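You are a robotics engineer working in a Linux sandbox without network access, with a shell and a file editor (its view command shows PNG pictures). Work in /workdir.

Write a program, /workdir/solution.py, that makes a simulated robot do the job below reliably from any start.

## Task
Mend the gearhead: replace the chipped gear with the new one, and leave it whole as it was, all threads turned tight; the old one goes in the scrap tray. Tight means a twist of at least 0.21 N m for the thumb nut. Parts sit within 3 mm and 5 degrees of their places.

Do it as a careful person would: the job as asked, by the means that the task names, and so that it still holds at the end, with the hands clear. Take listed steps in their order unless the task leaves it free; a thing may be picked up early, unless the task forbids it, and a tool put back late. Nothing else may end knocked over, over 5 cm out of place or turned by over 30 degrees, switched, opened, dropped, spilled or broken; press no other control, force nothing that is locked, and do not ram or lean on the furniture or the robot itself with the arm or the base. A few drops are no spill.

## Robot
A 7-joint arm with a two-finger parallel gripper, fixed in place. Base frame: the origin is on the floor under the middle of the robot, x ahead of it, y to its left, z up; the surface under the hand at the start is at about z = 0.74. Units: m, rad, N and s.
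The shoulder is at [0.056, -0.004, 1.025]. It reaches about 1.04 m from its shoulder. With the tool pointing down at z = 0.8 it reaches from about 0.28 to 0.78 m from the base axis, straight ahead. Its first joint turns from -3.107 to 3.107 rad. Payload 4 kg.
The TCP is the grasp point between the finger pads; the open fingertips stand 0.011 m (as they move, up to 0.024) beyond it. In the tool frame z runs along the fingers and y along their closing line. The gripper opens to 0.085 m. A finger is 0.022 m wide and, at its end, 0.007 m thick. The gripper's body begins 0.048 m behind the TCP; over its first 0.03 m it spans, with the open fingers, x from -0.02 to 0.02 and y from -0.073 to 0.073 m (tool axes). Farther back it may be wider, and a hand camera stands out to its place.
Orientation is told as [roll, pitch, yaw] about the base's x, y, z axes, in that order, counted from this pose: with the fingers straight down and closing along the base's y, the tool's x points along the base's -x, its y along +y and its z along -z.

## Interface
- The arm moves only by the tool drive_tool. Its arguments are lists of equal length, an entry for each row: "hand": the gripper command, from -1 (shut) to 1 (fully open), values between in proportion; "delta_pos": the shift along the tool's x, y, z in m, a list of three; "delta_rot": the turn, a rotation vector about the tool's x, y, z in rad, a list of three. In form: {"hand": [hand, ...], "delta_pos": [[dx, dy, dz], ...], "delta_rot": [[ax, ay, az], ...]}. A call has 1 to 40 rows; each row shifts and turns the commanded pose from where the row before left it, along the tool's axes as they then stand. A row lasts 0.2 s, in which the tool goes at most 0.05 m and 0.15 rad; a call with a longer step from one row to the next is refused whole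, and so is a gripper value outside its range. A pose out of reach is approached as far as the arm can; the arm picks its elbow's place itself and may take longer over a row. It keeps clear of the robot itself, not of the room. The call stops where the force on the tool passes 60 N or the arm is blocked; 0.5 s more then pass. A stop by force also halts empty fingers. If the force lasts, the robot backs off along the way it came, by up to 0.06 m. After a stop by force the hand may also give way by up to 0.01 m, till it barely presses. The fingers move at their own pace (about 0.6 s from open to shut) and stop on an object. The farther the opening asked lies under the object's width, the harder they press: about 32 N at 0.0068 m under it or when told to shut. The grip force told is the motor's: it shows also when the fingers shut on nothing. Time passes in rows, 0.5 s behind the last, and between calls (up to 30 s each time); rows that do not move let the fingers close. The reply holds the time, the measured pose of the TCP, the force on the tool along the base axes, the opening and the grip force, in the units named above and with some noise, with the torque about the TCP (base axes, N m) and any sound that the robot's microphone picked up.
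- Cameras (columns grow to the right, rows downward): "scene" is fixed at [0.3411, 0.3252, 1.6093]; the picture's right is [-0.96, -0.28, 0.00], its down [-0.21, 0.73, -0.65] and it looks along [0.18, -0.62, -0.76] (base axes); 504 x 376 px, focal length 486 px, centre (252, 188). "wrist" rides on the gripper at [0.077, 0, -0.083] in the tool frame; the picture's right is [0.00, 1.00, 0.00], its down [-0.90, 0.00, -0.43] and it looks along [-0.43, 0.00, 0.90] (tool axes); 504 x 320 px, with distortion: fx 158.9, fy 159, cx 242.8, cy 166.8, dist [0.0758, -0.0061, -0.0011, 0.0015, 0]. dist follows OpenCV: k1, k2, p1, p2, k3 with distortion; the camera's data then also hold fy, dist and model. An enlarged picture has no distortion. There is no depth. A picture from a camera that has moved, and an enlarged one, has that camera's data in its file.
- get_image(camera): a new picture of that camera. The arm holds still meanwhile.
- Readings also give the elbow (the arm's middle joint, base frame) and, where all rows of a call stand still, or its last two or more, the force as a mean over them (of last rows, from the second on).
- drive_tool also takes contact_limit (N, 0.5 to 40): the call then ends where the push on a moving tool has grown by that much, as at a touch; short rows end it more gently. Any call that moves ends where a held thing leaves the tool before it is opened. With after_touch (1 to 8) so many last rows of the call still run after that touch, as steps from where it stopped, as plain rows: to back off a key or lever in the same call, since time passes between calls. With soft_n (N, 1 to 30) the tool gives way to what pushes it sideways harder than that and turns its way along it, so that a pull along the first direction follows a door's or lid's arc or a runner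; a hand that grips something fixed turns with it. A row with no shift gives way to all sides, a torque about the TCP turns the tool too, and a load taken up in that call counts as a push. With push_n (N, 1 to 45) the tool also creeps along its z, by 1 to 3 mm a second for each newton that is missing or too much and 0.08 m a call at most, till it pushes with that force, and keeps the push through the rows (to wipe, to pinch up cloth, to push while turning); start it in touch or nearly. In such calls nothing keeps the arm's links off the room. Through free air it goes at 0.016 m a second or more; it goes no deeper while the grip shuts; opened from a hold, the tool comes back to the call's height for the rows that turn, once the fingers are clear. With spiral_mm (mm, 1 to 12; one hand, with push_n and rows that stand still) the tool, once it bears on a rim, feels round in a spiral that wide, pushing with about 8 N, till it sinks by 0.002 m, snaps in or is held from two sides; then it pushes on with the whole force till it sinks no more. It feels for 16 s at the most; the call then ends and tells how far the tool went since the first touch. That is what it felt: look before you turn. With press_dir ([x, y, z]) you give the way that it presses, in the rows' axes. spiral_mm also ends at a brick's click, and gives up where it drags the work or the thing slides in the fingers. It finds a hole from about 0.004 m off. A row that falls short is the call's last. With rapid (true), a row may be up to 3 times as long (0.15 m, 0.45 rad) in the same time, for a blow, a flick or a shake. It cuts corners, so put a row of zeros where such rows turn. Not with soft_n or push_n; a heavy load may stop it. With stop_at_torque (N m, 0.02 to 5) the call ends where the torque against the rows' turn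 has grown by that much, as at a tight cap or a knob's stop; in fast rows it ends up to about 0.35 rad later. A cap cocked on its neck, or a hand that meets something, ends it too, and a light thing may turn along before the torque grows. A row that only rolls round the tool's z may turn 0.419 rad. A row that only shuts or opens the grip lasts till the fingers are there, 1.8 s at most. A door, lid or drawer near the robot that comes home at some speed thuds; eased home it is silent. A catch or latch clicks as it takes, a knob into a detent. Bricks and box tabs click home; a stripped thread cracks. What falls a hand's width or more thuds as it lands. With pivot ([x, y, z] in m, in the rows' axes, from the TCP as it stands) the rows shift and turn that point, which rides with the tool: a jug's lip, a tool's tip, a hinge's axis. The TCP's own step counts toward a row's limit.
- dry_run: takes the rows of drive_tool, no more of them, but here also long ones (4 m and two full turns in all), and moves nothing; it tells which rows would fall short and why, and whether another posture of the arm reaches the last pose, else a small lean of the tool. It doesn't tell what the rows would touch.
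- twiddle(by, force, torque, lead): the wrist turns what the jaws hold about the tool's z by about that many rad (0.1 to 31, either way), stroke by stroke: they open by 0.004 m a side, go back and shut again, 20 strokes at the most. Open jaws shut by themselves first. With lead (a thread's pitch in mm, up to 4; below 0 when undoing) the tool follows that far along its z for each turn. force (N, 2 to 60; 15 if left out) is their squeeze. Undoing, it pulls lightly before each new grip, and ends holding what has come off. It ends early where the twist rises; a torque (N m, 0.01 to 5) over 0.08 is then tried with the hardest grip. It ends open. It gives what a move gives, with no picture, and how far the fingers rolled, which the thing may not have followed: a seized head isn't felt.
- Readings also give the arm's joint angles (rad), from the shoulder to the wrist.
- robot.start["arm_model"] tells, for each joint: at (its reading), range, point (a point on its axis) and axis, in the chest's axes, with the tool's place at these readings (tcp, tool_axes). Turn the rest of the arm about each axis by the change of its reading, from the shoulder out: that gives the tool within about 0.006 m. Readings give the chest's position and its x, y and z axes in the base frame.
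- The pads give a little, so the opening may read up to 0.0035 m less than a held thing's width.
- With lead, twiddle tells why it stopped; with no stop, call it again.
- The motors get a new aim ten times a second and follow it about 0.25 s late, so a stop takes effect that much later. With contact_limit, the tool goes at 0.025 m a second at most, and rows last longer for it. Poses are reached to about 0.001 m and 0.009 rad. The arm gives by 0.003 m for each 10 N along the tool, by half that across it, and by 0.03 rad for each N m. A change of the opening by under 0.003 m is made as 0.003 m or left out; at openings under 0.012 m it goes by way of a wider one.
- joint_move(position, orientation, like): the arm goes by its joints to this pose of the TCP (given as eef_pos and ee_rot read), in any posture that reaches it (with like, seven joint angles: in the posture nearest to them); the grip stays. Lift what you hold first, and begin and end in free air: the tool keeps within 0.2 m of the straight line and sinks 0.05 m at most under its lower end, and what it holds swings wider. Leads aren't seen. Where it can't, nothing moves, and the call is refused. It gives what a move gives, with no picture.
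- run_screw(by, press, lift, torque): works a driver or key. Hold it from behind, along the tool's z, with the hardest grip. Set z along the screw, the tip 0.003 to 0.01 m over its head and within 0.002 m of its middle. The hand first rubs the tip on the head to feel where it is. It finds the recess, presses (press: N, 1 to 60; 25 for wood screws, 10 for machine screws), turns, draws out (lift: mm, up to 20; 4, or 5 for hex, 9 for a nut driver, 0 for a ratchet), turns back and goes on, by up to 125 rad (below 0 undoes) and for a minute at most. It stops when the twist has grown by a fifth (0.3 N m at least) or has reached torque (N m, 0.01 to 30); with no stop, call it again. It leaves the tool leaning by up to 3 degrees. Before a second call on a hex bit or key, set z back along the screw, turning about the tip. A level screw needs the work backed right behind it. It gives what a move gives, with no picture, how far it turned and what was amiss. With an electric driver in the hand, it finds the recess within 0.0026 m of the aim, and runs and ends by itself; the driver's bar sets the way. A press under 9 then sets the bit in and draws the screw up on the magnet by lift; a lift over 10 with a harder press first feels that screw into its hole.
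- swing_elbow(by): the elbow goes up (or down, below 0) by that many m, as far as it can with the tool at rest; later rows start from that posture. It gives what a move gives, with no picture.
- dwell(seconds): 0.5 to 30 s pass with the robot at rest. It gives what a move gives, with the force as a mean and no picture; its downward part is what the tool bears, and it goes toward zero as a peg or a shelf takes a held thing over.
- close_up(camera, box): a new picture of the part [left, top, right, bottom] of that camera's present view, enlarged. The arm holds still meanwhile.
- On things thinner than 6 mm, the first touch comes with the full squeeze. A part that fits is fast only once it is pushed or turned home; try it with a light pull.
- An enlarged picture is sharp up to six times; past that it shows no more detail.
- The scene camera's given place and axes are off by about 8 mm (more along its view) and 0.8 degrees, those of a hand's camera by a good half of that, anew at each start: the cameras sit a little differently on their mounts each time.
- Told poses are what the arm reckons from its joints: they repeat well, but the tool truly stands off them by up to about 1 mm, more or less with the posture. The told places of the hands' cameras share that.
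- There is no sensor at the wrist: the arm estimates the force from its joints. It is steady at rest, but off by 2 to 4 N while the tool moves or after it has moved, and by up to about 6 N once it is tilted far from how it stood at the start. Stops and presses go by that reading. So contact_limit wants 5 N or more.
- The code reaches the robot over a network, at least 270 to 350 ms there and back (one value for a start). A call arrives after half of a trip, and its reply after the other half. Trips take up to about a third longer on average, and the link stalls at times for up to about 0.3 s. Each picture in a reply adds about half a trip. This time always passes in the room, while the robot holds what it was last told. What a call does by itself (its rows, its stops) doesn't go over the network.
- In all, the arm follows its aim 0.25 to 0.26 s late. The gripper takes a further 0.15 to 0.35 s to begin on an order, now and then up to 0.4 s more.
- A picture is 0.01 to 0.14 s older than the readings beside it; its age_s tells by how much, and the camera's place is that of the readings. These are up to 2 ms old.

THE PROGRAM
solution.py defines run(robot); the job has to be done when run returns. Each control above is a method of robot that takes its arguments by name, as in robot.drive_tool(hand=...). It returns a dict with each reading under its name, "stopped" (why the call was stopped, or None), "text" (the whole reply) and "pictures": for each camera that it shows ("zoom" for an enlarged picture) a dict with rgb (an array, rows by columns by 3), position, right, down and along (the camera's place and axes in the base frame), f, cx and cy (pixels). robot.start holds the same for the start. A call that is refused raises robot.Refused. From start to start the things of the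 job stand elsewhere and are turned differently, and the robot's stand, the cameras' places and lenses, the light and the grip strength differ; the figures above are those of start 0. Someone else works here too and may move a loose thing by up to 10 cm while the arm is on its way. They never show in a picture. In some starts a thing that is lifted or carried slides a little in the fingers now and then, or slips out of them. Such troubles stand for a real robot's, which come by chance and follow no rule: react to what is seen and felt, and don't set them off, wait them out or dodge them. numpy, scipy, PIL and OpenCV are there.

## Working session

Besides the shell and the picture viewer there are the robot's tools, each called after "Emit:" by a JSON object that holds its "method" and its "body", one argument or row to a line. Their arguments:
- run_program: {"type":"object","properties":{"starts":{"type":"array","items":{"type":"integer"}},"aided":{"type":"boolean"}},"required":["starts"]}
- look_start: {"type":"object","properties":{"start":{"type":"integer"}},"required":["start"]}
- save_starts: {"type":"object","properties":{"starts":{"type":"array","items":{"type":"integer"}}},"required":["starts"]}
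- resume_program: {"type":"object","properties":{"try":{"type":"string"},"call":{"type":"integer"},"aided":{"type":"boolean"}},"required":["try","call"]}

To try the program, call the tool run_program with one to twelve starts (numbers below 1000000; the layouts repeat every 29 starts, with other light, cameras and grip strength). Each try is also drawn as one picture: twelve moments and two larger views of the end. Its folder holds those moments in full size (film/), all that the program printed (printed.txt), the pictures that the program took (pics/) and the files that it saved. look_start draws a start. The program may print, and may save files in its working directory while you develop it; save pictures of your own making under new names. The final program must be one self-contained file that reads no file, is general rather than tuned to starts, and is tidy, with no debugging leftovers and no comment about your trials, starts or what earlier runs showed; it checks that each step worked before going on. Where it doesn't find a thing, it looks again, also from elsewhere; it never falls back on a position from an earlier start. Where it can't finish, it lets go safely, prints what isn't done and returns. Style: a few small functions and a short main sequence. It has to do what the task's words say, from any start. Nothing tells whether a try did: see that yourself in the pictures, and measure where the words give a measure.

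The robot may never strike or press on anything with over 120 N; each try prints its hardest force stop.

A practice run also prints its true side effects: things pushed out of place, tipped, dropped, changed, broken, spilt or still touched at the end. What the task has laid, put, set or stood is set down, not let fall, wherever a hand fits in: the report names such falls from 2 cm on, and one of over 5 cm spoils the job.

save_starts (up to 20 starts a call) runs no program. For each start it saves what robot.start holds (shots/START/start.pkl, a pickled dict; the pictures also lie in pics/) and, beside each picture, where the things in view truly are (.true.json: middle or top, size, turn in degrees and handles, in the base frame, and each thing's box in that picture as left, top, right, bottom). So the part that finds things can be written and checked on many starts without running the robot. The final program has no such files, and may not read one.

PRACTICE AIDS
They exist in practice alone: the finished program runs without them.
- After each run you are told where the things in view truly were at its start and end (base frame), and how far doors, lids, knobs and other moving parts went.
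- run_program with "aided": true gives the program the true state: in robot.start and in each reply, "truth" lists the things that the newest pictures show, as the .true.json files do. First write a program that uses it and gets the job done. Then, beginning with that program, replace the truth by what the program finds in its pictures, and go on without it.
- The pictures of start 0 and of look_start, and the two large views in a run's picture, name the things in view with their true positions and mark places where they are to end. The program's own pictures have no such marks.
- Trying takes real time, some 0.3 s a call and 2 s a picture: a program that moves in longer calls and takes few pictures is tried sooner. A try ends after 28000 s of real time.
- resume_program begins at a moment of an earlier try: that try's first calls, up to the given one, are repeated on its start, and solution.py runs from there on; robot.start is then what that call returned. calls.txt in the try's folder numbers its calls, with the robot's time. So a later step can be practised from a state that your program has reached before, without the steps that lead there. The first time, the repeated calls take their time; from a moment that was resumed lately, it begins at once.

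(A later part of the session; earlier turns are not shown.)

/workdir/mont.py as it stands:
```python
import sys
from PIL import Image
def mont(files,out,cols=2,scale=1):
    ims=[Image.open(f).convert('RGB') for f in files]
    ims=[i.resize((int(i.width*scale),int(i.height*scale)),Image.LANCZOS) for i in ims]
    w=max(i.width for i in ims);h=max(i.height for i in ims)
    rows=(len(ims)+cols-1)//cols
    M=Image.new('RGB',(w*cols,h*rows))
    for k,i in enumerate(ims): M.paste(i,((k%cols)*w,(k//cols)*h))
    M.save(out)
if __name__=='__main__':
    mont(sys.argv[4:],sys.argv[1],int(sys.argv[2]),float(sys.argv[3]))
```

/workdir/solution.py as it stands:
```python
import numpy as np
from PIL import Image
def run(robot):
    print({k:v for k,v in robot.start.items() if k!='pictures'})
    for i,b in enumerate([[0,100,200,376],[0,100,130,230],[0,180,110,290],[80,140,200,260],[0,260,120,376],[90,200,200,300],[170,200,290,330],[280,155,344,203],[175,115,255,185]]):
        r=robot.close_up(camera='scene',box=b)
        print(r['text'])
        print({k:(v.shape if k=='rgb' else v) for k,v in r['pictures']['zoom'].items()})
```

View /workdir/tmp/b.png

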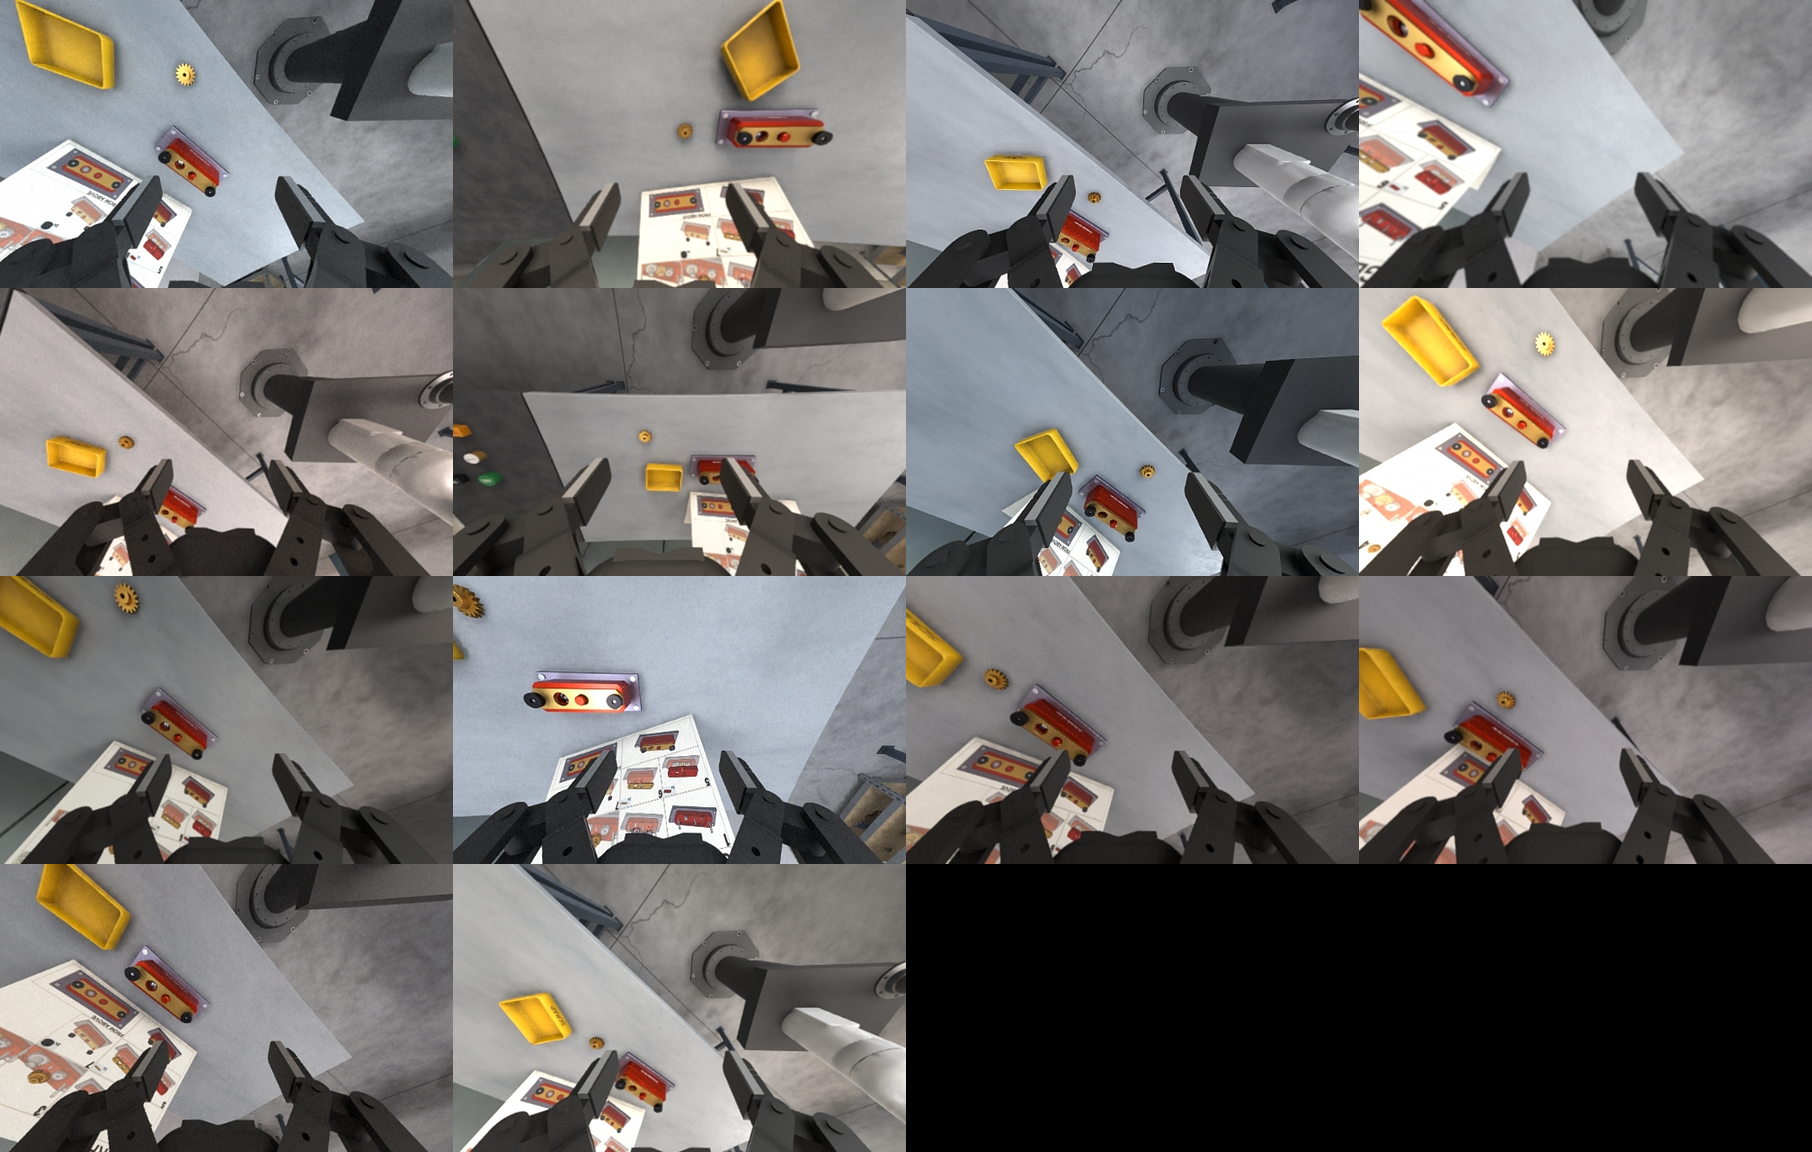

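```bash
cd /workdir; cat > lib0.py <<'E'
import numpy as np, pickle, time
from scipy.spatial.transform import Rotation as Rot
R0=np.diag([-1.,1,-1])
def rot(rpy): return Rot.from_euler('xyz',rpy).as_matrix()@R0
class A:
    def __init__(s,robot,hand=1.0):
        s.r=robot; s.last=robot.start; s.hand=hand; s.n=0
    @property
    def p(s): return np.array(s.last['eef_pos'])
    @property
    def R(s): return rot(s.last['ee_rot'])
    def call(s,name,quiet=False,**k):
        r=getattr(s.r,name)(**k)
        if 'eef_pos' in r: s.last=r
        if not quiet:
            extra=[l for l in r['text'].split('\n') if not l.startswith(('t:','eef_pos','ee_rot','contact_force','moment','opening','grip_force','joint angles','elbow','chest'))]
            print(name,'t',r.get('t'),'p',r.get('eef_pos'),'r',r.get('ee_rot'),'F',r.get('contact_force'),'M',r.get('moment'),'o',r.get('opening'),'g',r.get('grip_force'),'j7',r.get('joint angles',[0])[-1],r['stopped'],extra,list(r.get('pictures',{})))
        return r
    def go(s,p=None,rpy=None,hand=None,step=0.04,astep=0.14,still=0,**k):
        p=s.p if p is None else np.array(p,float)
        R1=s.R if rpy is None else rot(rpy)
        if hand is not None: s.hand=hand
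        R=s.R; d=p-s.p; rv=Rot.from_matrix(R.T@R1).as_rotvec()
        n=max(1,int(np.ceil(max(np.linalg.norm(d)/step,np.linalg.norm(rv)/astep))))
        dp=[];dr=[]
        for i in range(n):
            dp.append((R.T@d/n).tolist()); dr.append((rv/n).tolist()); R=R@Rot.from_rotvec(rv/n).as_matrix()
        dp+=[[0,0,0]]*still; dr+=[[0,0,0]]*still
        for i in range(0,len(dp),40):
            r=s.call('drive_tool',hand=[s.hand]*len(dp[i:i+40]),delta_pos=dp[i:i+40],delta_rot=dr[i:i+40],**k)
            if r['stopped']: break
        return r
    def grip(s,w,n=2):
        s.hand=float(np.clip(w/0.085*2-1,-1,1))
        return s.call('drive_tool',hand=[s.hand]*n,delta_pos=[[0,0,0]]*n,delta_rot=[[0,0,0]]*n)
    def snap(s,name,box=None,cam='wrist'):
        r=s.r.close_up(camera=cam,box=box) if box else s.r.get_image(camera=cam)
        pic=list(r['pictures'].values())[0]
        pickle.dump(dict(pic=pic,p=s.p,R=s.R,last={k:v for k,v in s.last.items() if k!='pictures'},truth=r.get('truth')),open(name+'.pkl','wb'))
        from PIL import Image
        Image.fromarray(pic['rgb']).save(name+'.png')
        return r
    def zoom(s,name,P,half):
        c=s.R.T@(np.array(P)-s.p)-[0.077,0,-0.083]
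        x=c[1]; y=c@[-0.902,0,-0.4318]; z=c@[-0.4318,0,0.902]
        u=242.8+158.9*x/z; v=166.8+159*y/z; h=158.9*half/z
        return s.snap(name,[int(max(0,u-h*1.575)),int(max(0,v-h)),int(min(504,u+h*1.575)),int(min(320,v+h))])
def truth(r,name): return [t for t in r['truth'] if t['name']==name]
E
cat > s1.py <<'E'
def run(robot):
    a=A(robot)
    C=np.array([0.53,-0.18,0.81])
    a.go([0.50,-0.18,0.93],[0,0,0]); a.go([0.50,-0.18,0.93],[0,0,0])
    r=a.snap('w0'); print(r['text'], {k:v for k,v in r['pictures']['wrist'].items() if k!='rgb'})
    r=a.zoom('z0',C,0.07); print(r['text'],{k:v for k,v in r['pictures']['zoom'].items() if k!='rgb'})
    a.go([0.53,-0.18,0.86],[0,0,np.pi/2]); a.go([0.53,-0.18,0.86],[0,0,np.pi/2])
    a.snap('w1'); a.zoom('z1',C+[0,-0.076,0.01],0.03); a.zoom('z2',C+[0,-0.035,0],0.03); a.zoom('z3',C+[0,0.076,0.01],0.03)
    a.go([0.53,-0.18,0.95],[0,0,0])
    a.go([0.45,-0.18,0.84],[0,-0.6,0])
    a.snap('w2'); a.zoom('z4',C+[0,0,-0.03],0.07);a.zoom('z5',C+[0,0.06,-0.02],0.04)
    a.go([0.50,-0.18,0.99],[0,-0.6,0])
    a.snap('w3')
E
cat lib0.py s1.py > solution.py
```

```text
(no output)
```

Emit:
{"method": "run_program", "body": {
  "starts": [0],
  "aided": true
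}}

```text
start 0: the program ran to its end; ended at 23 s after 17 calls; force stops 0; side effects: none; picture: runs/003_start0/film.png
truly, at the start (base frame, m): dressing wheel middle [0.53, -0.215, 0.778], turned -80.0 degrees; new gear middle [0.409, -0.471, 0.751], turned 71.0 degrees; gear cover middle [0.53, -0.18, 0.798], turned -90.0 degrees; guide plate middle [0.53, -0.18, 0.806], turned -90.0 degrees; thumb nut middle [0.53, -0.104, 0.819], turned -90.0 degrees; thumb nut middle [0.53, -0.256, 0.819], turned -90.0 degrees; scrap tray top [0.661, -0.479, 0.744], turned -66.0 degrees
truly, at the end (base frame, m): dressing wheel middle [0.53, -0.215, 0.778], turned -80.0 degrees; gear cover middle [0.53, -0.18, 0.798], turned -90.0 degrees; guide plate middle [0.53, -0.18, 0.806], turned -90.0 degrees; thumb nut middle [0.53, -0.104, 0.819], turned -90.0 degrees; thumb nut middle [0.53, -0.256, 0.819], turned -90.0 degrees; scrap tray top [0.661, -0.479, 0.744], turned -66.0 degrees; leaflet middle [0.79, -0.102, 0.873], turned -105.0 degrees; scrap tray middle [0.661, -0.479, 0.757], turned -66.0 degrees
drive_tool t 2.9 p [0.4993, -0.1797, 0.9303] r [0.0, 0.0, -0.002] F [0.8, 0.3, -0.3] M [0.06, 0.08, -0.09] o 0.0853 g 0.0 j7 -2.791 None ["joints allow a turn about the tool's z of: [1.222, -6.283]"] []
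drive_tool t 4.8 p [0.5006, -0.1801, 0.9291] r [0.0, 0.0, -0.002] F [1.5, 0.7, 0.4] M [-0.07, 0.19, -0.18] o 0.0853 g 0.0 j7 -2.791 None ["joints allow a turn about the tool's z of: [1.222, -6.283]"] []
taken {'position': array([ 0.4234, -0.1813,  1.0112]), 'right': array([9.e-04, 1.e+00, 6.e-04]), 'down': array([ 0.9021, -0.001 ,  0.4314]), 'along': array([ 4.314e-01,  2.000e-04, -9.021e-01]), 'f': 158.9, 'cx': 242.8, 'cy': 166.8, 'fy': 159.0, 'dist': array([ 0.0758, -0.0061, -0.0011,  0.0015,  0.    ]), 'model': 'radial', 'age_s': 0.091}
3.31 times; it has an f, cx and cy of its own {'position': array([ 0.4234, -0.1814,  1.0113]), 'right': array([9.e-04, 1.e+00, 5.e-04]), 'down': array([ 0.902 , -0.001 ,  0.4316]), 'along': array([ 4.316e-01,  1.000e-04, -9.020e-01]), 'f': 526.5, 'cx': 253.3, 'cy': 140.7, 'age_s': 0.113}
drive_tool t 9.3 p [0.5305, -0.18, 0.8602] r [0.004, 0.002, 1.58] F [1.4, 0.2, 0.0] M [0.02, 0.29, -0.09] o 0.0853 g 0.0 j7 -1.489 None ["joints allow a turn about the tool's z of: [2.618, -5.236]"] []
drive_tool t 10.4 p [0.5293, -0.1799, 0.8598] r [-0.005, -0.002, 1.567] F [0.9, -0.1, -0.5] M [0.0, 0.11, -0.04] o 0.0853 g 0.1 j7 -1.496 None ["joints allow a turn about the tool's z of: [2.618, -5.236]"] []
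drive_tool t 16.1 p [0.53, -0.1797, 0.9504] r [-0.002, -0.004, -0.002] F [0.0, 0.3, -0.6] M [0.0, 0.02, -0.18] o 0.0853 g 0.1 j7 -2.813 None ["joints allow a turn about the tool's z of: [1.047, -6.283]"] []
drive_tool t 18.4 p [0.4495, -0.1804, 0.8401] r [0.005, -0.595, 0.0] F [1.5, 0.3, -1.7] M [-0.06, 0.13, -0.24] o 0.0853 g 0.1 j7 -2.154 None ["joints allow a turn about the tool's z of: [1.92, -6.283]"] []
drive_tool t 22.1 p [0.5009, -0.179, 0.9902] r [0.0, -0.599, 0.0] F [0.6, -0.6, -2.0] M [0.06, -0.08, -0.27] o 0.0853 g 0.0 j7 -2.3 None ["joints allow a turn about the tool's z of: [1.047, -6.283]"] []
```

```bash
cd /workdir; ls runs/002_start0; cat runs/002_start0/calls.txt | cut -c1-200; cd runs/002_start0; python3 ../../mont.py ../../tmp/a.png 3 1.2 w0.png z0.png w1.png z1.png z2.png z3.png w2.png z4.png z5.png w3.png
```

```text
ls: cannot access 'runs/002_start0': No such file or directory
cat: runs/002_start0/calls.txt: No such file or directory
bash: cd: runs/002_start0: No such file or directory
python3.13: can't open file '/workdir/../../mont.py': [Errno 2] No such file or directory
```

View /workdir/tmp/a.png

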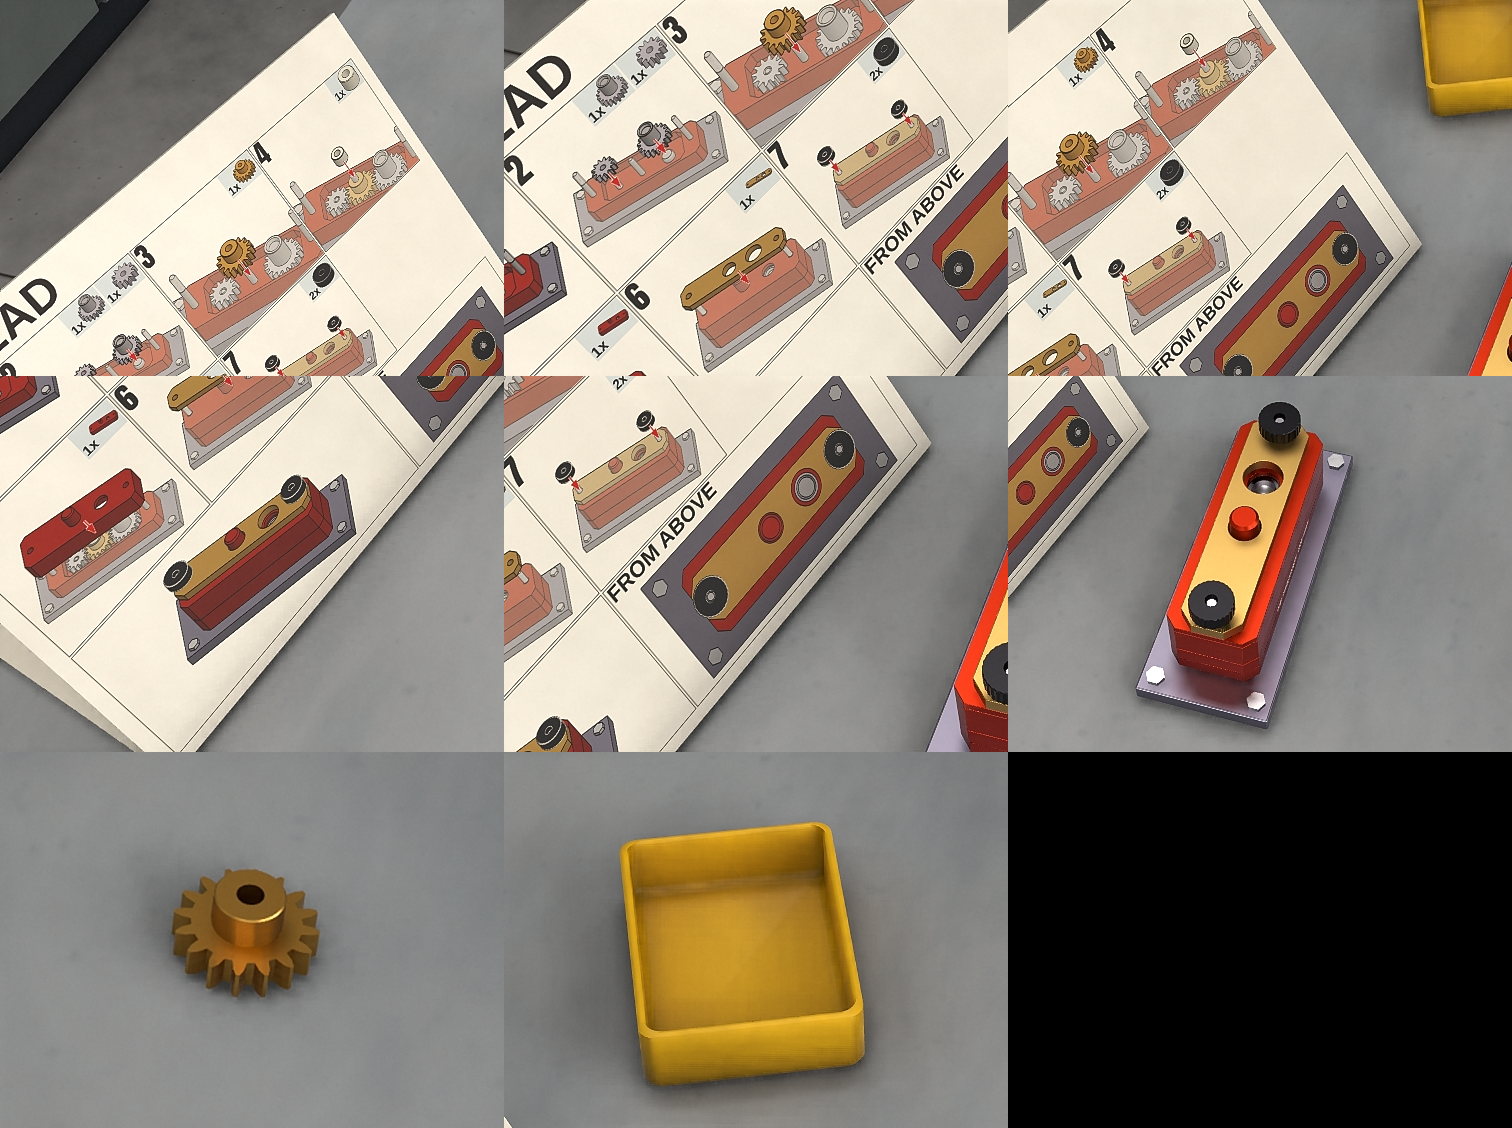

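```bash
cd /workdir; ls runs/003_start0; cut -c1-160 runs/003_start0/calls.txt | head -8; cd runs/003_start0; python3 ../../mont.py ../../tmp/a.png 3 1.2 w0.png z0.png w1.png z1.png z2.png z3.png w2.png z4.png z5.png w3.png
```

```text
calls.txt
film
film.png
pics
printed.txt
solution.py
w0.pkl
w0.png
w1.pkl
w1.png
w2.pkl
w2.png
w3.pkl
w3.png
z0.pkl
z0.png
z1.pkl
z1.png
z2.pkl
z2.png
z3.pkl
z3.png
z4.pkl
z4.png
z5.pkl
z5.png
1 2.9 s drive_tool
2 4.8 s drive_tool
3 5.1 s get_image
4 5.8 s close_up
5 9.3 s drive_tool
6 10.4 s drive_tool
7 10.8 s get_image
8 11.4 s close_up
```

View /workdir/tmp/a.png

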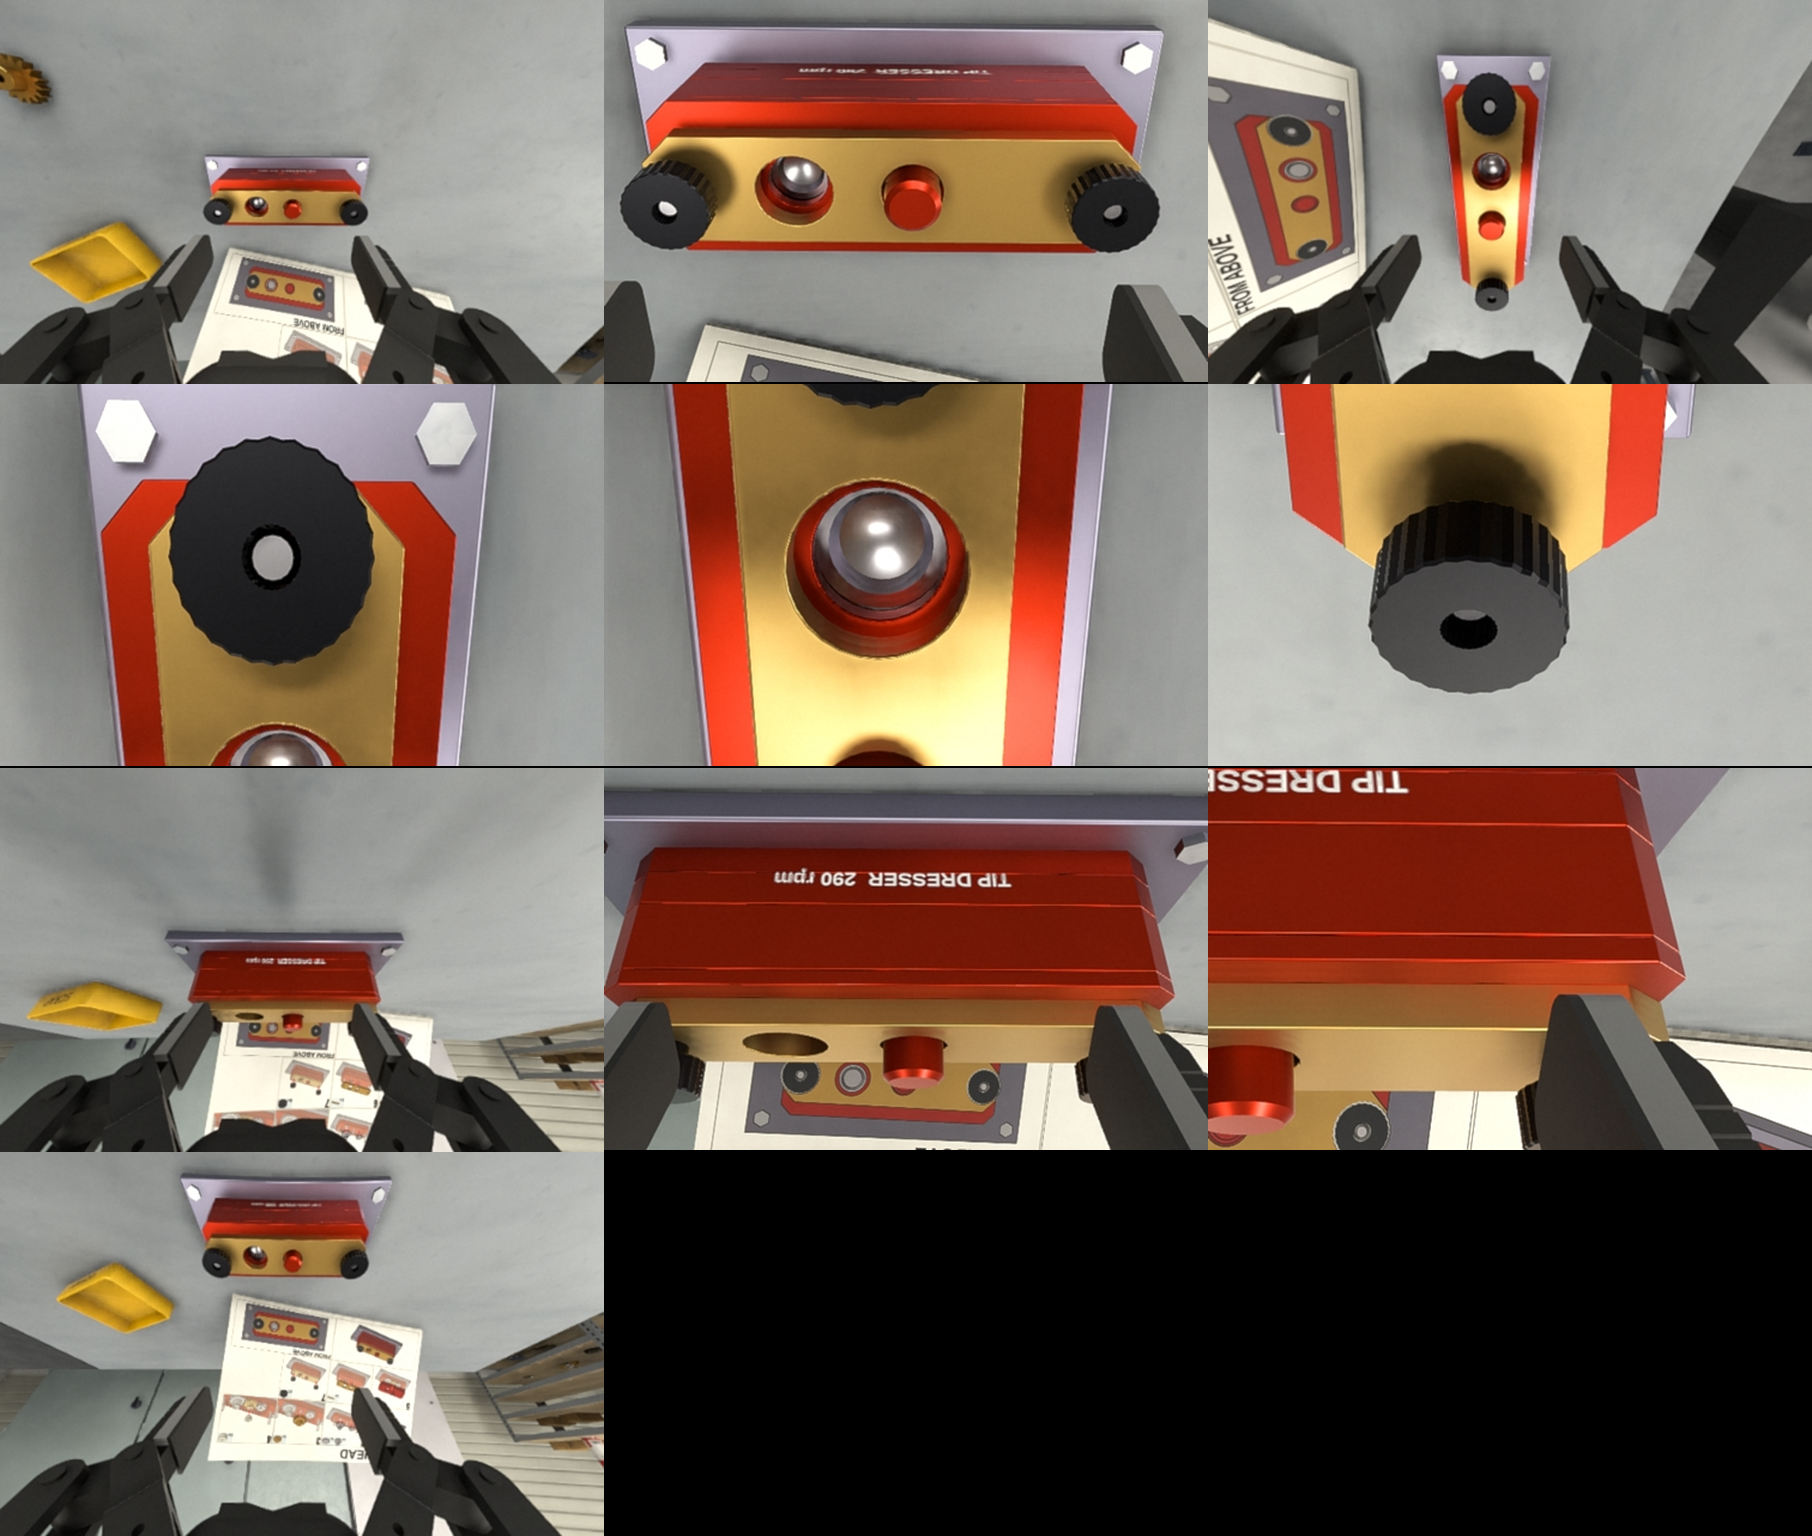

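```bash
cd /workdir; cat > s2.py <<'E'
def run(robot):
    a=A(robot)
    a.go([0.42,-0.10,0.90],[0,0,np.pi/2],still=2)
    for w in (0.085,0.03):
        a.grip(w)
        a.go([0.42,-0.10,0.772],[0,0,np.pi/2],still=2)
        a.go([0.42,-0.10,0.745],[0,0,np.pi/2],step=0.001,contact_limit=6)
        a.call('dwell',seconds=0.5)
        a.go(a.p+[0,0,0.02])
    a.grip(0.05)
    a.go([0.42,-0.10,0.89],[0,0,np.pi/2])
    a.go([0.53,-0.104,0.88],[0,0,np.pi/2])
    a.go([0.53,-0.104,0.838],[0,0,np.pi/2],still=3)
    a.snap('w0');a.zoom('z0',[0.53,-0.104,0.82],0.03)
    a.call('twiddle',by=-6.0,force=30,lead=-1.25)
    a.snap('w1');a.zoom('z1',[0.53,-0.104,0.82],0.03)
    a.call('twiddle',by=-31.0,force=30,lead=-1.25)
    a.snap('w2');a.zoom('z2',[0.53,-0.104,0.82],0.03)
E
cat lib0.py s2.py > solution.py
```

```text
(no output)
```

Emit:
{"method": "run_program", "body": {
  "starts": [0],
  "aided": true
}}

```text
start 0: the program ran to its end; ended at 138 s after 23 calls; force stops 0; side effects: none; picture: runs/004_start0/film.png
truly, at the start (base frame, m): dressing wheel middle [0.53, -0.215, 0.778], turned -80.0 degrees; new gear middle [0.409, -0.471, 0.751], turned 71.0 degrees; gear cover middle [0.53, -0.18, 0.798], turned -90.0 degrees; guide plate middle [0.53, -0.18, 0.806], turned -90.0 degrees; thumb nut middle [0.53, -0.104, 0.819], turned -90.0 degrees; thumb nut middle [0.53, -0.256, 0.819], turned -90.0 degrees; scrap tray top [0.661, -0.479, 0.744], turned -66.0 degrees
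truly, at the end (base frame, m): dressing wheel middle [0.53, -0.215, 0.778], turned -80.0 degrees; new gear middle [0.409, -0.471, 0.751], turned 71.0 degrees; gear cover middle [0.53, -0.18, 0.798], turned -90.0 degrees; guide plate middle [0.53, -0.18, 0.806], turned -90.0 degrees; thumb nut middle [0.53, -0.104, 0.823], turned 14.0 degrees; thumb nut middle [0.53, -0.256, 0.819], turned -90.0 degrees; leaflet middle [0.79, -0.102, 0.873], turned -105.0 degrees; scrap tray middle [0.661, -0.479, 0.757], turned -66.0 degrees
llow a turn about the tool's z of: [2.967, -5.585]"] []
drive_tool t 18.6 p [0.4204, -0.1002, 0.772] r [0.0, 0.002, 1.569] F [1.1, -0.7, -1.2] M [0.1, 0.17, -0.14] o 0.0304 g 0.1 j7 -1.604 None ['mean force: [1.04, -0.86, -1.17]', "joints allow a turn about the tool's z of: [2.967, -5.585]"] []
drive_tool t 21.8 p [0.4206, -0.1001, 0.7636] r [0.0, 0.0, 1.569] F [0.7, -0.1, 0.3] M [0.02, 0.25, -0.02] o 0.0304 g 0.1 j7 -1.607 stopped in row 12: the force on the tool changed by as much as was asked; the commanded pose now lies on the row's line, as far along as the tool got ["joints allow a turn about the tool's z of: [2.967, -5.585]", "stopped in row 12: the force on the tool changed by as much as was asked; the commanded pose now lies on the row's line, as far along as the tool got"] []
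dwell t 23.1 p [0.4207, -0.1002, 0.7636] r [0.0, 0.002, 1.569] F [0.7, -0.1, 0.0] M [-0.01, 0.25, -0.02] o 0.0304 g 0.0 j7 -1.607 None ['mean force: [0.66, -0.13, 0.12]'] []
drive_tool t 24.2 p [0.4202, -0.1, 0.7835] r [-0.002, 0.002, 1.569] F [0.9, -0.9, -1.6] M [0.18, 0.15, -0.09] o 0.0304 g 0.0 j7 -1.588 None ["joints allow a turn about the tool's z of: [2.967, -5.585]"] []
drive_tool t 25.8 p [0.4204, -0.1001, 0.7839] r [0.0, 0.002, 1.569] F [1.1, -0.8, -1.6] M [0.17, 0.17, 0.0] o 0.0504 g 0.0 j7 -1.587 None ['mean force: [1.08, -0.74, -1.55]', "joints allow a turn about the tool's z of: [2.967, -5.585]"] []
drive_tool t 27.3 p [0.4204, -0.0998, 0.8901] r [-0.004, 0.002, 1.569] F [1.5, 0.6, -0.2] M [-0.18, 0.23, -0.06] o 0.0504 g 0.1 j7 -1.47 None ["joints allow a turn about the tool's z of: [2.967, -5.585]"] []
drive_tool t 28.9 p [0.5297, -0.1034, 0.8786] r [0.008, 0.0, 1.575] F [0.9, 0.2, 0.0] M [-0.08, 0.16, 0.0] o 0.0504 g 0.1 j7 -1.534 None ["joints allow a turn about the tool's z of: [2.618, -5.411]"] []
drive_tool t 30.7 p [0.53, -0.1039, 0.8381] r [-0.003, -0.001, 1.574] F [0.8, 2.2, -0.8] M [-0.4, 0.19, -0.11] o 0.0504 g 0.1 j7 -1.545 None ['mean force: [0.94, 1.94, -1.01]', "joints allow a turn about the tool's z of: [2.618, -5.411]"] []
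twiddle t 60.1 p [0.5298, -0.1044, 0.8392] r [0.0, 0.004, -1.854] F [1.0, 1.8, 0.1] M [-0.31, 0.13, 0.03] o 0.0444 g 0.1 j7 0.962 None ['mean force: [0.99, 1.74, 0.09]', 'fingers rolled: -6.004', 'strokes: 3'] []
twiddle t 137.0 p [0.5303, -0.1042, 0.8419] r [-0.01, 0.007, 0.242] F [1.1, 0.6, -1.5] M [-0.1, 0.24, 0.03] o 0.0444 g 0.2 j7 2.913 None ['mean force: [1.12, 0.71, -1.53]', 'fingers rolled: -14.661', 'strokes: 6'] []
```

```bash
cd /workdir; D=$(ls -d runs/* | tail -1); echo $D; cd $D; sed 's/"joints allow[^"]*"//' printed.txt | head -14; python3 ../../mont.py ../../tmp/a.png 3 1 w0.png w1.png w2.png z0.png z1.png z2.png
```

```text
runs/004_start0
drive_tool t 3.5 p [0.4202, -0.0991, 0.8997] r [0.003, -0.004, 1.571] F [-0.1, 1.4, -0.6] M [-0.13, -0.01, -0.08] o 0.0853 g 0.1 j7 -1.478 None ['mean force: [0.29, 1.27, -0.62]', ] []
drive_tool t 4.7 p [0.4201, -0.0993, 0.8998] r [0.003, -0.004, 1.569] F [0.0, 1.4, -0.5] M [-0.13, 0.0, -0.08] o 0.0853 g 0.0 j7 -1.478 None ['mean force: [0.05, 1.36, -0.46]', ] []
drive_tool t 6.8 p [0.42, -0.1008, 0.7723] r [-0.003, 0.002, 1.578] F [0.5, 0.2, -0.4] M [0.02, 0.09, -0.03] o 0.0853 g 0.0 j7 -1.607 None ['mean force: [0.62, 0.07, -0.86]', ] []
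drive_tool t 12.8 p [0.42, -0.101, 0.7507] r [0.0, 0.0, 1.569] F [-0.3, 0.3, -0.3] M [-0.04, 0.15, -0.14] o 0.0853 g 0.7 j7 -1.623 stopped in row 26: the force on the tool changed by as much as was asked; the commanded pose now lies on the row's line, as far along as the tool got [, "stopped in row 26: the force on the tool changed by as much as was asked; the commanded pose now lies on the row's line, as far along as the tool got"] []
dwell t 14.2 p [0.4203, -0.1011, 0.7507] r [0.0, 0.002, 1.569] F [-0.1, 0.3, -0.4] M [-0.07, 0.12, -0.14] o 0.0853 g 0.5 j7 -1.625 None ['mean force: [-0.11, 0.19, -0.42]'] []
drive_tool t 15.3 p [0.4197, -0.1006, 0.7709] r [-0.002, 0.002, 1.569] F [0.2, -1.0, -1.0] M [0.22, 0.03, -0.09] o 0.0853 g 0.0 j7 -1.606 None [] []
drive_tool t 17.1 p [0.4197, -0.1007, 0.7705] r [0.0, 0.002, 1.569] F [0.2, -1.0, -0.9] M [0.21, 0.03, -0.1] o 0.0304 g 0.0 j7 -1.604 None ['mean force: [0.28, -1.0, -0.98]', ] []
drive_tool t 18.6 p [0.4204, -0.1002, 0.772] r [0.0, 0.002, 1.569] F [1.1, -0.7, -1.2] M [0.1, 0.17, -0.14] o 0.0304 g 0.1 j7 -1.604 None ['mean force: [1.04, -0.86, -1.17]', ] []
drive_tool t 21.8 p [0.4206, -0.1001, 0.7636] r [0.0, 0.0, 1.569] F [0.7, -0.1, 0.3] M [0.02, 0.25, -0.02] o 0.0304 g 0.1 j7 -1.607 stopped in row 12: the force on the tool changed by as much as was asked; the commanded pose now lies on the row's line, as far along as the tool got [, "stopped in row 12: the force on the tool changed by as much as was asked; the commanded pose now lies on the row's line, as far along as the tool got"] []
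dwell t 23.1 p [0.4207, -0.1002, 0.7636] r [0.0, 0.002, 1.569] F [0.7, -0.1, 0.0] M [-0.01, 0.25, -0.02] o 0.0304 g 0.0 j7 -1.607 None ['mean force: [0.66, -0.13, 0.12]'] []
drive_tool t 24.2 p [0.4202, -0.1, 0.7835] r [-0.002, 0.002, 1.569] F [0.9, -0.9, -1.6] M [0.18, 0.15, -0.09] o 0.0304 g 0.0 j7 -1.588 None [] []
drive_tool t 25.8 p [0.4204, -0.1001, 0.7839] r [0.0, 0.002, 1.569] F [1.1, -0.8, -1.6] M [0.17, 0.17, 0.0] o 0.0504 g 0.0 j7 -1.587 None ['mean force: [1.08, -0.74, -1.55]', ] []
drive_tool t 27.3 p [0.4204, -0.0998, 0.8901] r [-0.004, 0.002, 1.569] F [1.5, 0.6, -0.2] M [-0.18, 0.23, -0.06] o 0.0504 g 0.1 j7 -1.47 None [] []
drive_tool t 28.9 p [0.5297, -0.1034, 0.8786] r [0.008, 0.0, 1.575] F [0.9, 0.2, 0.0] M [-0.08, 0.16, 0.0] o 0.0504 g 0.1 j7 -1.534 None [] []
```

View /workdir/tmp/a.png

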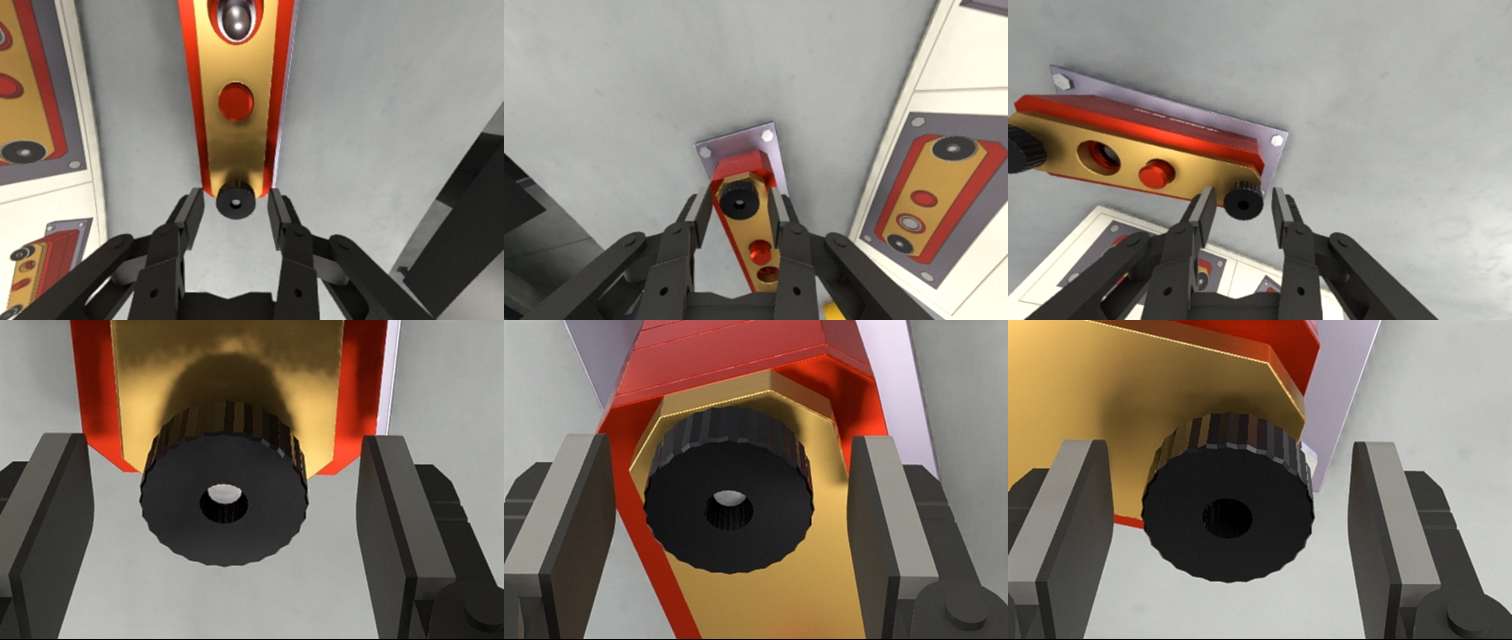

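```bash
cd /workdir; sed -i "s/'joint angles','elbow','chest'/'joint angles','elbow','chest','joints allow','mean force','stopped in'/" lib0.py; sed -i "s/,r\['stopped'\],extra,list(r.get('pictures',{})))/,(r['stopped'] or '')[:60],extra)/" lib0.py
cat > s3.py <<'E'
def undo(a):
    for i in range(4):
        r=a.call('twiddle',by=-31.0,force=30,lead=-1.25)
        print([ (t['centre'],t['yaw']) for t in truth(r,'thumb nut')])
        if r['grip_force']>3: break
    a.hand=-1
def run(robot):
    a=A(robot)
    undo(a)
    a.snap('w0');a.zoom('z0',a.p-[0,0,0.02],0.03)
    a.go(a.p+[0,0,0.04])
    a.go([0.45,-0.05,0.89],[0,0,np.pi/2])
    a.snap('w1');a.zoom('z1',[0.53,-0.104,0.82],0.02)
    a.go([0.45,-0.0,0.78],[0,0,np.pi/2])
    a.go([0.45,-0.0,0.75],[0,0,np.pi/2],step=0.002,contact_limit=6)
    a.grip(0.05)
    a.go([0.45,-0.0,0.88],[0,0,np.pi/2])
    a.go([0.53,-0.256,0.88],[0,0,np.pi/2])
    a.go([0.53,-0.256,0.838],[0,0,np.pi/2],still=3)
    undo(a)
    a.snap('w2');a.zoom('z2',a.p-[0,0,0.02],0.03)
    a.go(a.p+[0,0,0.04])
    a.go([0.45,0.06,0.89],[0,0,np.pi/2])
    a.go([0.45,0.06,0.78],[0,0,np.pi/2])
    a.go([0.45,0.06,0.75],[0,0,np.pi/2],step=0.002,contact_limit=6)
    a.grip(0.06)
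    a.go([0.45,0.06,0.88],[0,0,np.pi/2])
    a.go([0.53,-0.18,0.88],[0,0,np.pi/2])
    a.snap('w3');a.zoom('z3',[0.53,-0.104,0.82],0.02);a.zoom('z4',[0.53,-0.256,0.82],0.02)
E
cat lib0.py s3.py > solution.py; tail -3 runs/004_start0/calls.txt
```

```text
21 137.0 s twiddle
22 137.4 s get_image
23 138.0 s close_up
```

Emit:
{"method": "resume_program", "body": {
  "try": "004_start0",
  "call": 23,
  "aided": true
}}

```text
start 0: the program crashed; ended at 291 s after 29 calls; force stops 0; side effects: none; picture: runs/005_start0/film.png
truly, at the start (base frame, m): dressing wheel middle [0.53, -0.215, 0.778], turned -80.0 degrees; new gear middle [0.409, -0.471, 0.751], turned 71.0 degrees; gear cover middle [0.53, -0.18, 0.798], turned -90.0 degrees; guide plate middle [0.53, -0.18, 0.806], turned -90.0 degrees; thumb nut middle [0.53, -0.104, 0.819], turned -90.0 degrees; thumb nut middle [0.53, -0.256, 0.819], turned -90.0 degrees; scrap tray top [0.661, -0.479, 0.744], turned -66.0 degrees
truly, at the end (base frame, m): gear cover middle [0.53, -0.18, 0.798], turned -90.0 degrees; guide plate middle [0.53, -0.18, 0.806], turned -90.0 degrees; thumb nut middle [0.508, -0.038, 0.748], turned 103.0 degrees; thumb nut middle [0.53, -0.256, 0.819], turned -90.0 degrees; scrap tray top [0.661, -0.479, 0.744], turned -66.0 degrees; leaflet middle [0.79, -0.102, 0.873], turned -105.0 degrees
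d as far as the arm can: row 1 (row 1: joint 6, 7 at its end (1 is at the shoulder); short by 0.02 m and 0.07 rad)']
drive_tool t 282.1 p [0.4425, 0.0172, 0.8237] r [-0.021, 0.017, 1.326] F [0.8, 0.1, -0.5] M [-0.06, 0.22, -0.07] o 0.0 g 25.5 j7 3.065  ['out of reach, approached as far as the arm can: row 28 (row 28: joint 6, 7 at its end (1 is at the shoulder); short by 0.004 m and 0.017 rad)']
drive_tool t 285.0 p [0.4409, 0.0267, 0.8113] r [-0.027, 0.026, 1.352] F [0.4, -0.2, -1.1] M [0.01, 0.08, -0.1] o 0.0 g 24.9 j7 3.058  ['out of reach, approached as far as the arm can: row 10 (row 10: joint 6, 7 at its end (1 is at the shoulder); short by 0.003 m and 0.017 rad)']
drive_tool t 287.0 p [0.4411, 0.0266, 0.8114] r [-0.027, 0.026, 1.352] F [0.4, -0.2, -1.1] M [0.03, 0.08, -0.09] o 0.0601 g 0.0 j7 3.058  []
drive_tool t 288.1 p [0.4404, 0.0293, 0.8156] r [-0.028, 0.026, 1.361] F [0.7, -0.3, -1.5] M [0.09, 0.15, -0.18] o 0.0601 g 0.3 j7 3.056  ['out of reach, approached as far as the arm can: row 1 (row 1: joint 6, 7 at its end (1 is at the shoulder); short by 0.033 m and 0.105 rad)']
drive_tool t 289.1 p [0.4405, 0.0282, 0.8164] r [-0.026, 0.026, 1.361] F [0.7, -0.5, -2.3] M [0.08, 0.08, -0.16] o 0.0601 g 0.1 j7 3.06  ['out of reach, approached as far as the arm can: row 1 (row 1: joint 6, 7 at its end (1 is at the shoulder); short by 0.038 m and 0.035 rad)']
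Traceback (most recent call last):
  File "solution.py", line 77, in run
    a.snap('w3');a.zoom('z3',[0.53,-0.104,0.82],0.02);a.zoom('z4',[0.53,-0.256,0.82],0.02)
                                                      ~~~~~~^^^^^^^^^^^^^^^^^^^^^^^^^^^^^^
  File "solution.py", line 47, in zoom
    return s.snap(name,[int(max(0,u-h*1.575)),int(max(0,v-h)),int(min(504,u+h*1.575)),int(min(320,v+h))])
           ~~~~~~^^^^^^^^^^^^^^^^^^^^^^^^^^^^^^^^^^^^^^^^^^^^^^^^^^^^^^^^^^^^^^^^^^^^^^^^^^^^^^^^^^^^^^^^
  File "solution.py", line 37, in snap
    r=s.r.close_up(camera=cam,box=box) if box else s.r.get_image(camera=cam)
      ~~~~~~~~~~~~^^^^^^^^^^^^^^^^^^^^
Refused: -7350 is not a number from 0 to 504
```

```bash
cd /workdir; D=$(ls -d runs/* | tail -1); echo $D; cd $D; head -12 printed.txt; python3 ../../mont.py ../../tmp/a.png 3 1 w0.png z0.png w1.png z1.png w2.png z2.png w3.png z3.png z4.png
```

```text
runs/005_start0
twiddle t 209.4 p [0.53, -0.1042, 0.8451] r [0.002, -0.006, 0.234] F [0.8, -0.2, -0.8] M [0.06, 0.16, -0.07] o 0.0444 g 0.1 j7 2.964  ['fingers rolled: -12.566', 'strokes: 5']
[([0.53, -0.104, 0.825], 13.0), ([0.53, -0.256, 0.819], -90.0)]
twiddle t 245.4 p [0.5302, -0.1044, 0.8511] r [0.005, -0.002, 0.228] F [1.7, -0.2, -1.4] M [0.05, 0.38, -0.1] o 0.0293 g 32.1 j7 2.941 it has come off its thread and is still held ['fingers rolled: -6.283', 'strokes: 3', 'stopped: it has come off its thread and is still held']
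[([0.53, -0.104, 0.831], 13.0), ([0.53, -0.256, 0.819], -90.0)]
drive_tool t 247.9 p [0.5305, -0.1053, 0.8913] r [0.005, -0.003, 0.23] F [1.8, -0.9, -1.4] M [0.09, 0.25, -0.13] o 0.0293 g 31.8 j7 2.965  []
drive_tool t 250.1 p [0.4875, -0.0756, 0.8905] r [0.002, -0.002, 0.929] F [1.6, 0.3, -1.1] M [-0.02, 0.26, 0.0] o 0.0293 g 32.0 j7 3.058  ['out of reach, approached as far as the arm can: row 6 (row 6: joint 6, 7 at its end (1 is at the shoulder); short by 0.007 m and 0.105 rad)']
drive_tool t 252.3 p [0.4854, -0.0716, 0.8872] r [0.004, -0.002, 0.948] F [2.3, 0.4, -2.0] M [-0.09, 0.27, -0.13] o 0.0293 g 31.4 j7 3.06  ['out of reach, approached as far as the arm can: row 1 (row 1: joint 6, 7 at its end (1 is at the shoulder); short by 0.022 m and 0.105 rad)']
drive_tool t 259.4 p [0.4641, -0.0439, 0.8466] r [-0.012, 0.007, 1.095] F [1.9, 1.0, -1.6] M [-0.07, 0.24, -0.16] o 0.0293 g 32.2 j7 3.061  ['out of reach, approached as far as the arm can: row 31 (row 31: joint 6, 7 at its end (1 is at the shoulder); short by 0.003 m and 0.017 rad)']
drive_tool t 263.0 p [0.4551, -0.0303, 0.8281] r [-0.012, 0.015, 1.154] F [1.1, 2.3, -0.9] M [-0.27, 0.3, -0.01] o 0.0293 g 31.8 j7 3.06  ['out of reach, approached as far as the arm can: row 14 (row 14: joint 6, 7 at its end (1 is at the shoulder); short by 0.003 m and 0.017 rad)']
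drive_tool t 265.1 p [0.4552, -0.0303, 0.8285] r [-0.014, 0.016, 1.155] F [1.3, 2.3, -0.2] M [-0.27, 0.32, -0.02] o 0.0504 g 0.1 j7 3.06  []
drive_tool t 266.1 p [0.455, -0.0294, 0.8294] r [-0.014, 0.015, 1.164] F [1.0, 1.5, -0.2] M [-0.2, 0.27, -0.04] o 0.0504 g 0.0 j7 3.063  ['out of reach, approached as far as the arm can: row 1 (row 1: joint 6, 7 at its end (1 is at the shoulder); short by 0.018 m and 0.14 rad)']
drive_tool t 267.3 p [0.4542, -0.0297, 0.8293] r [-0.014, 0.015, 1.164] F [1.4, 1.4, -0.2] M [-0.17, 0.31, -0.12] o 0.0504 g 0.0 j7 3.061  ['out of reach, approached as far as the arm can: row 1 (row 1: joint 6, 7 at its end (1 is at the shoulder); short by 0.034 m and 0.052 rad)']Traceback (most recent call last):
  File "/workdir/runs/005_start0/../../mont.py", line 12, in <module>
    mont(sys.argv[4:],sys.argv[1],int(sys.argv[2]),float(sys.argv[3]))
    ~~~~^^^^^^^^^^^^^^^^^^^^^^^^^^^^^^^^^^^^^^^^^^^^^^^^^^^^^^^^^^^^^^
  File "/workdir/runs/005_start0/../../mont.py", line 4, in mont
    ims=[Image.open(f).convert('RGB') for f in files]
         ~~~~~~~~~~^^^
    fp = builtins.open(filename, "rb")
FileNotFoundError: [Errno 2] No such file or directory: 'z4.png'
```

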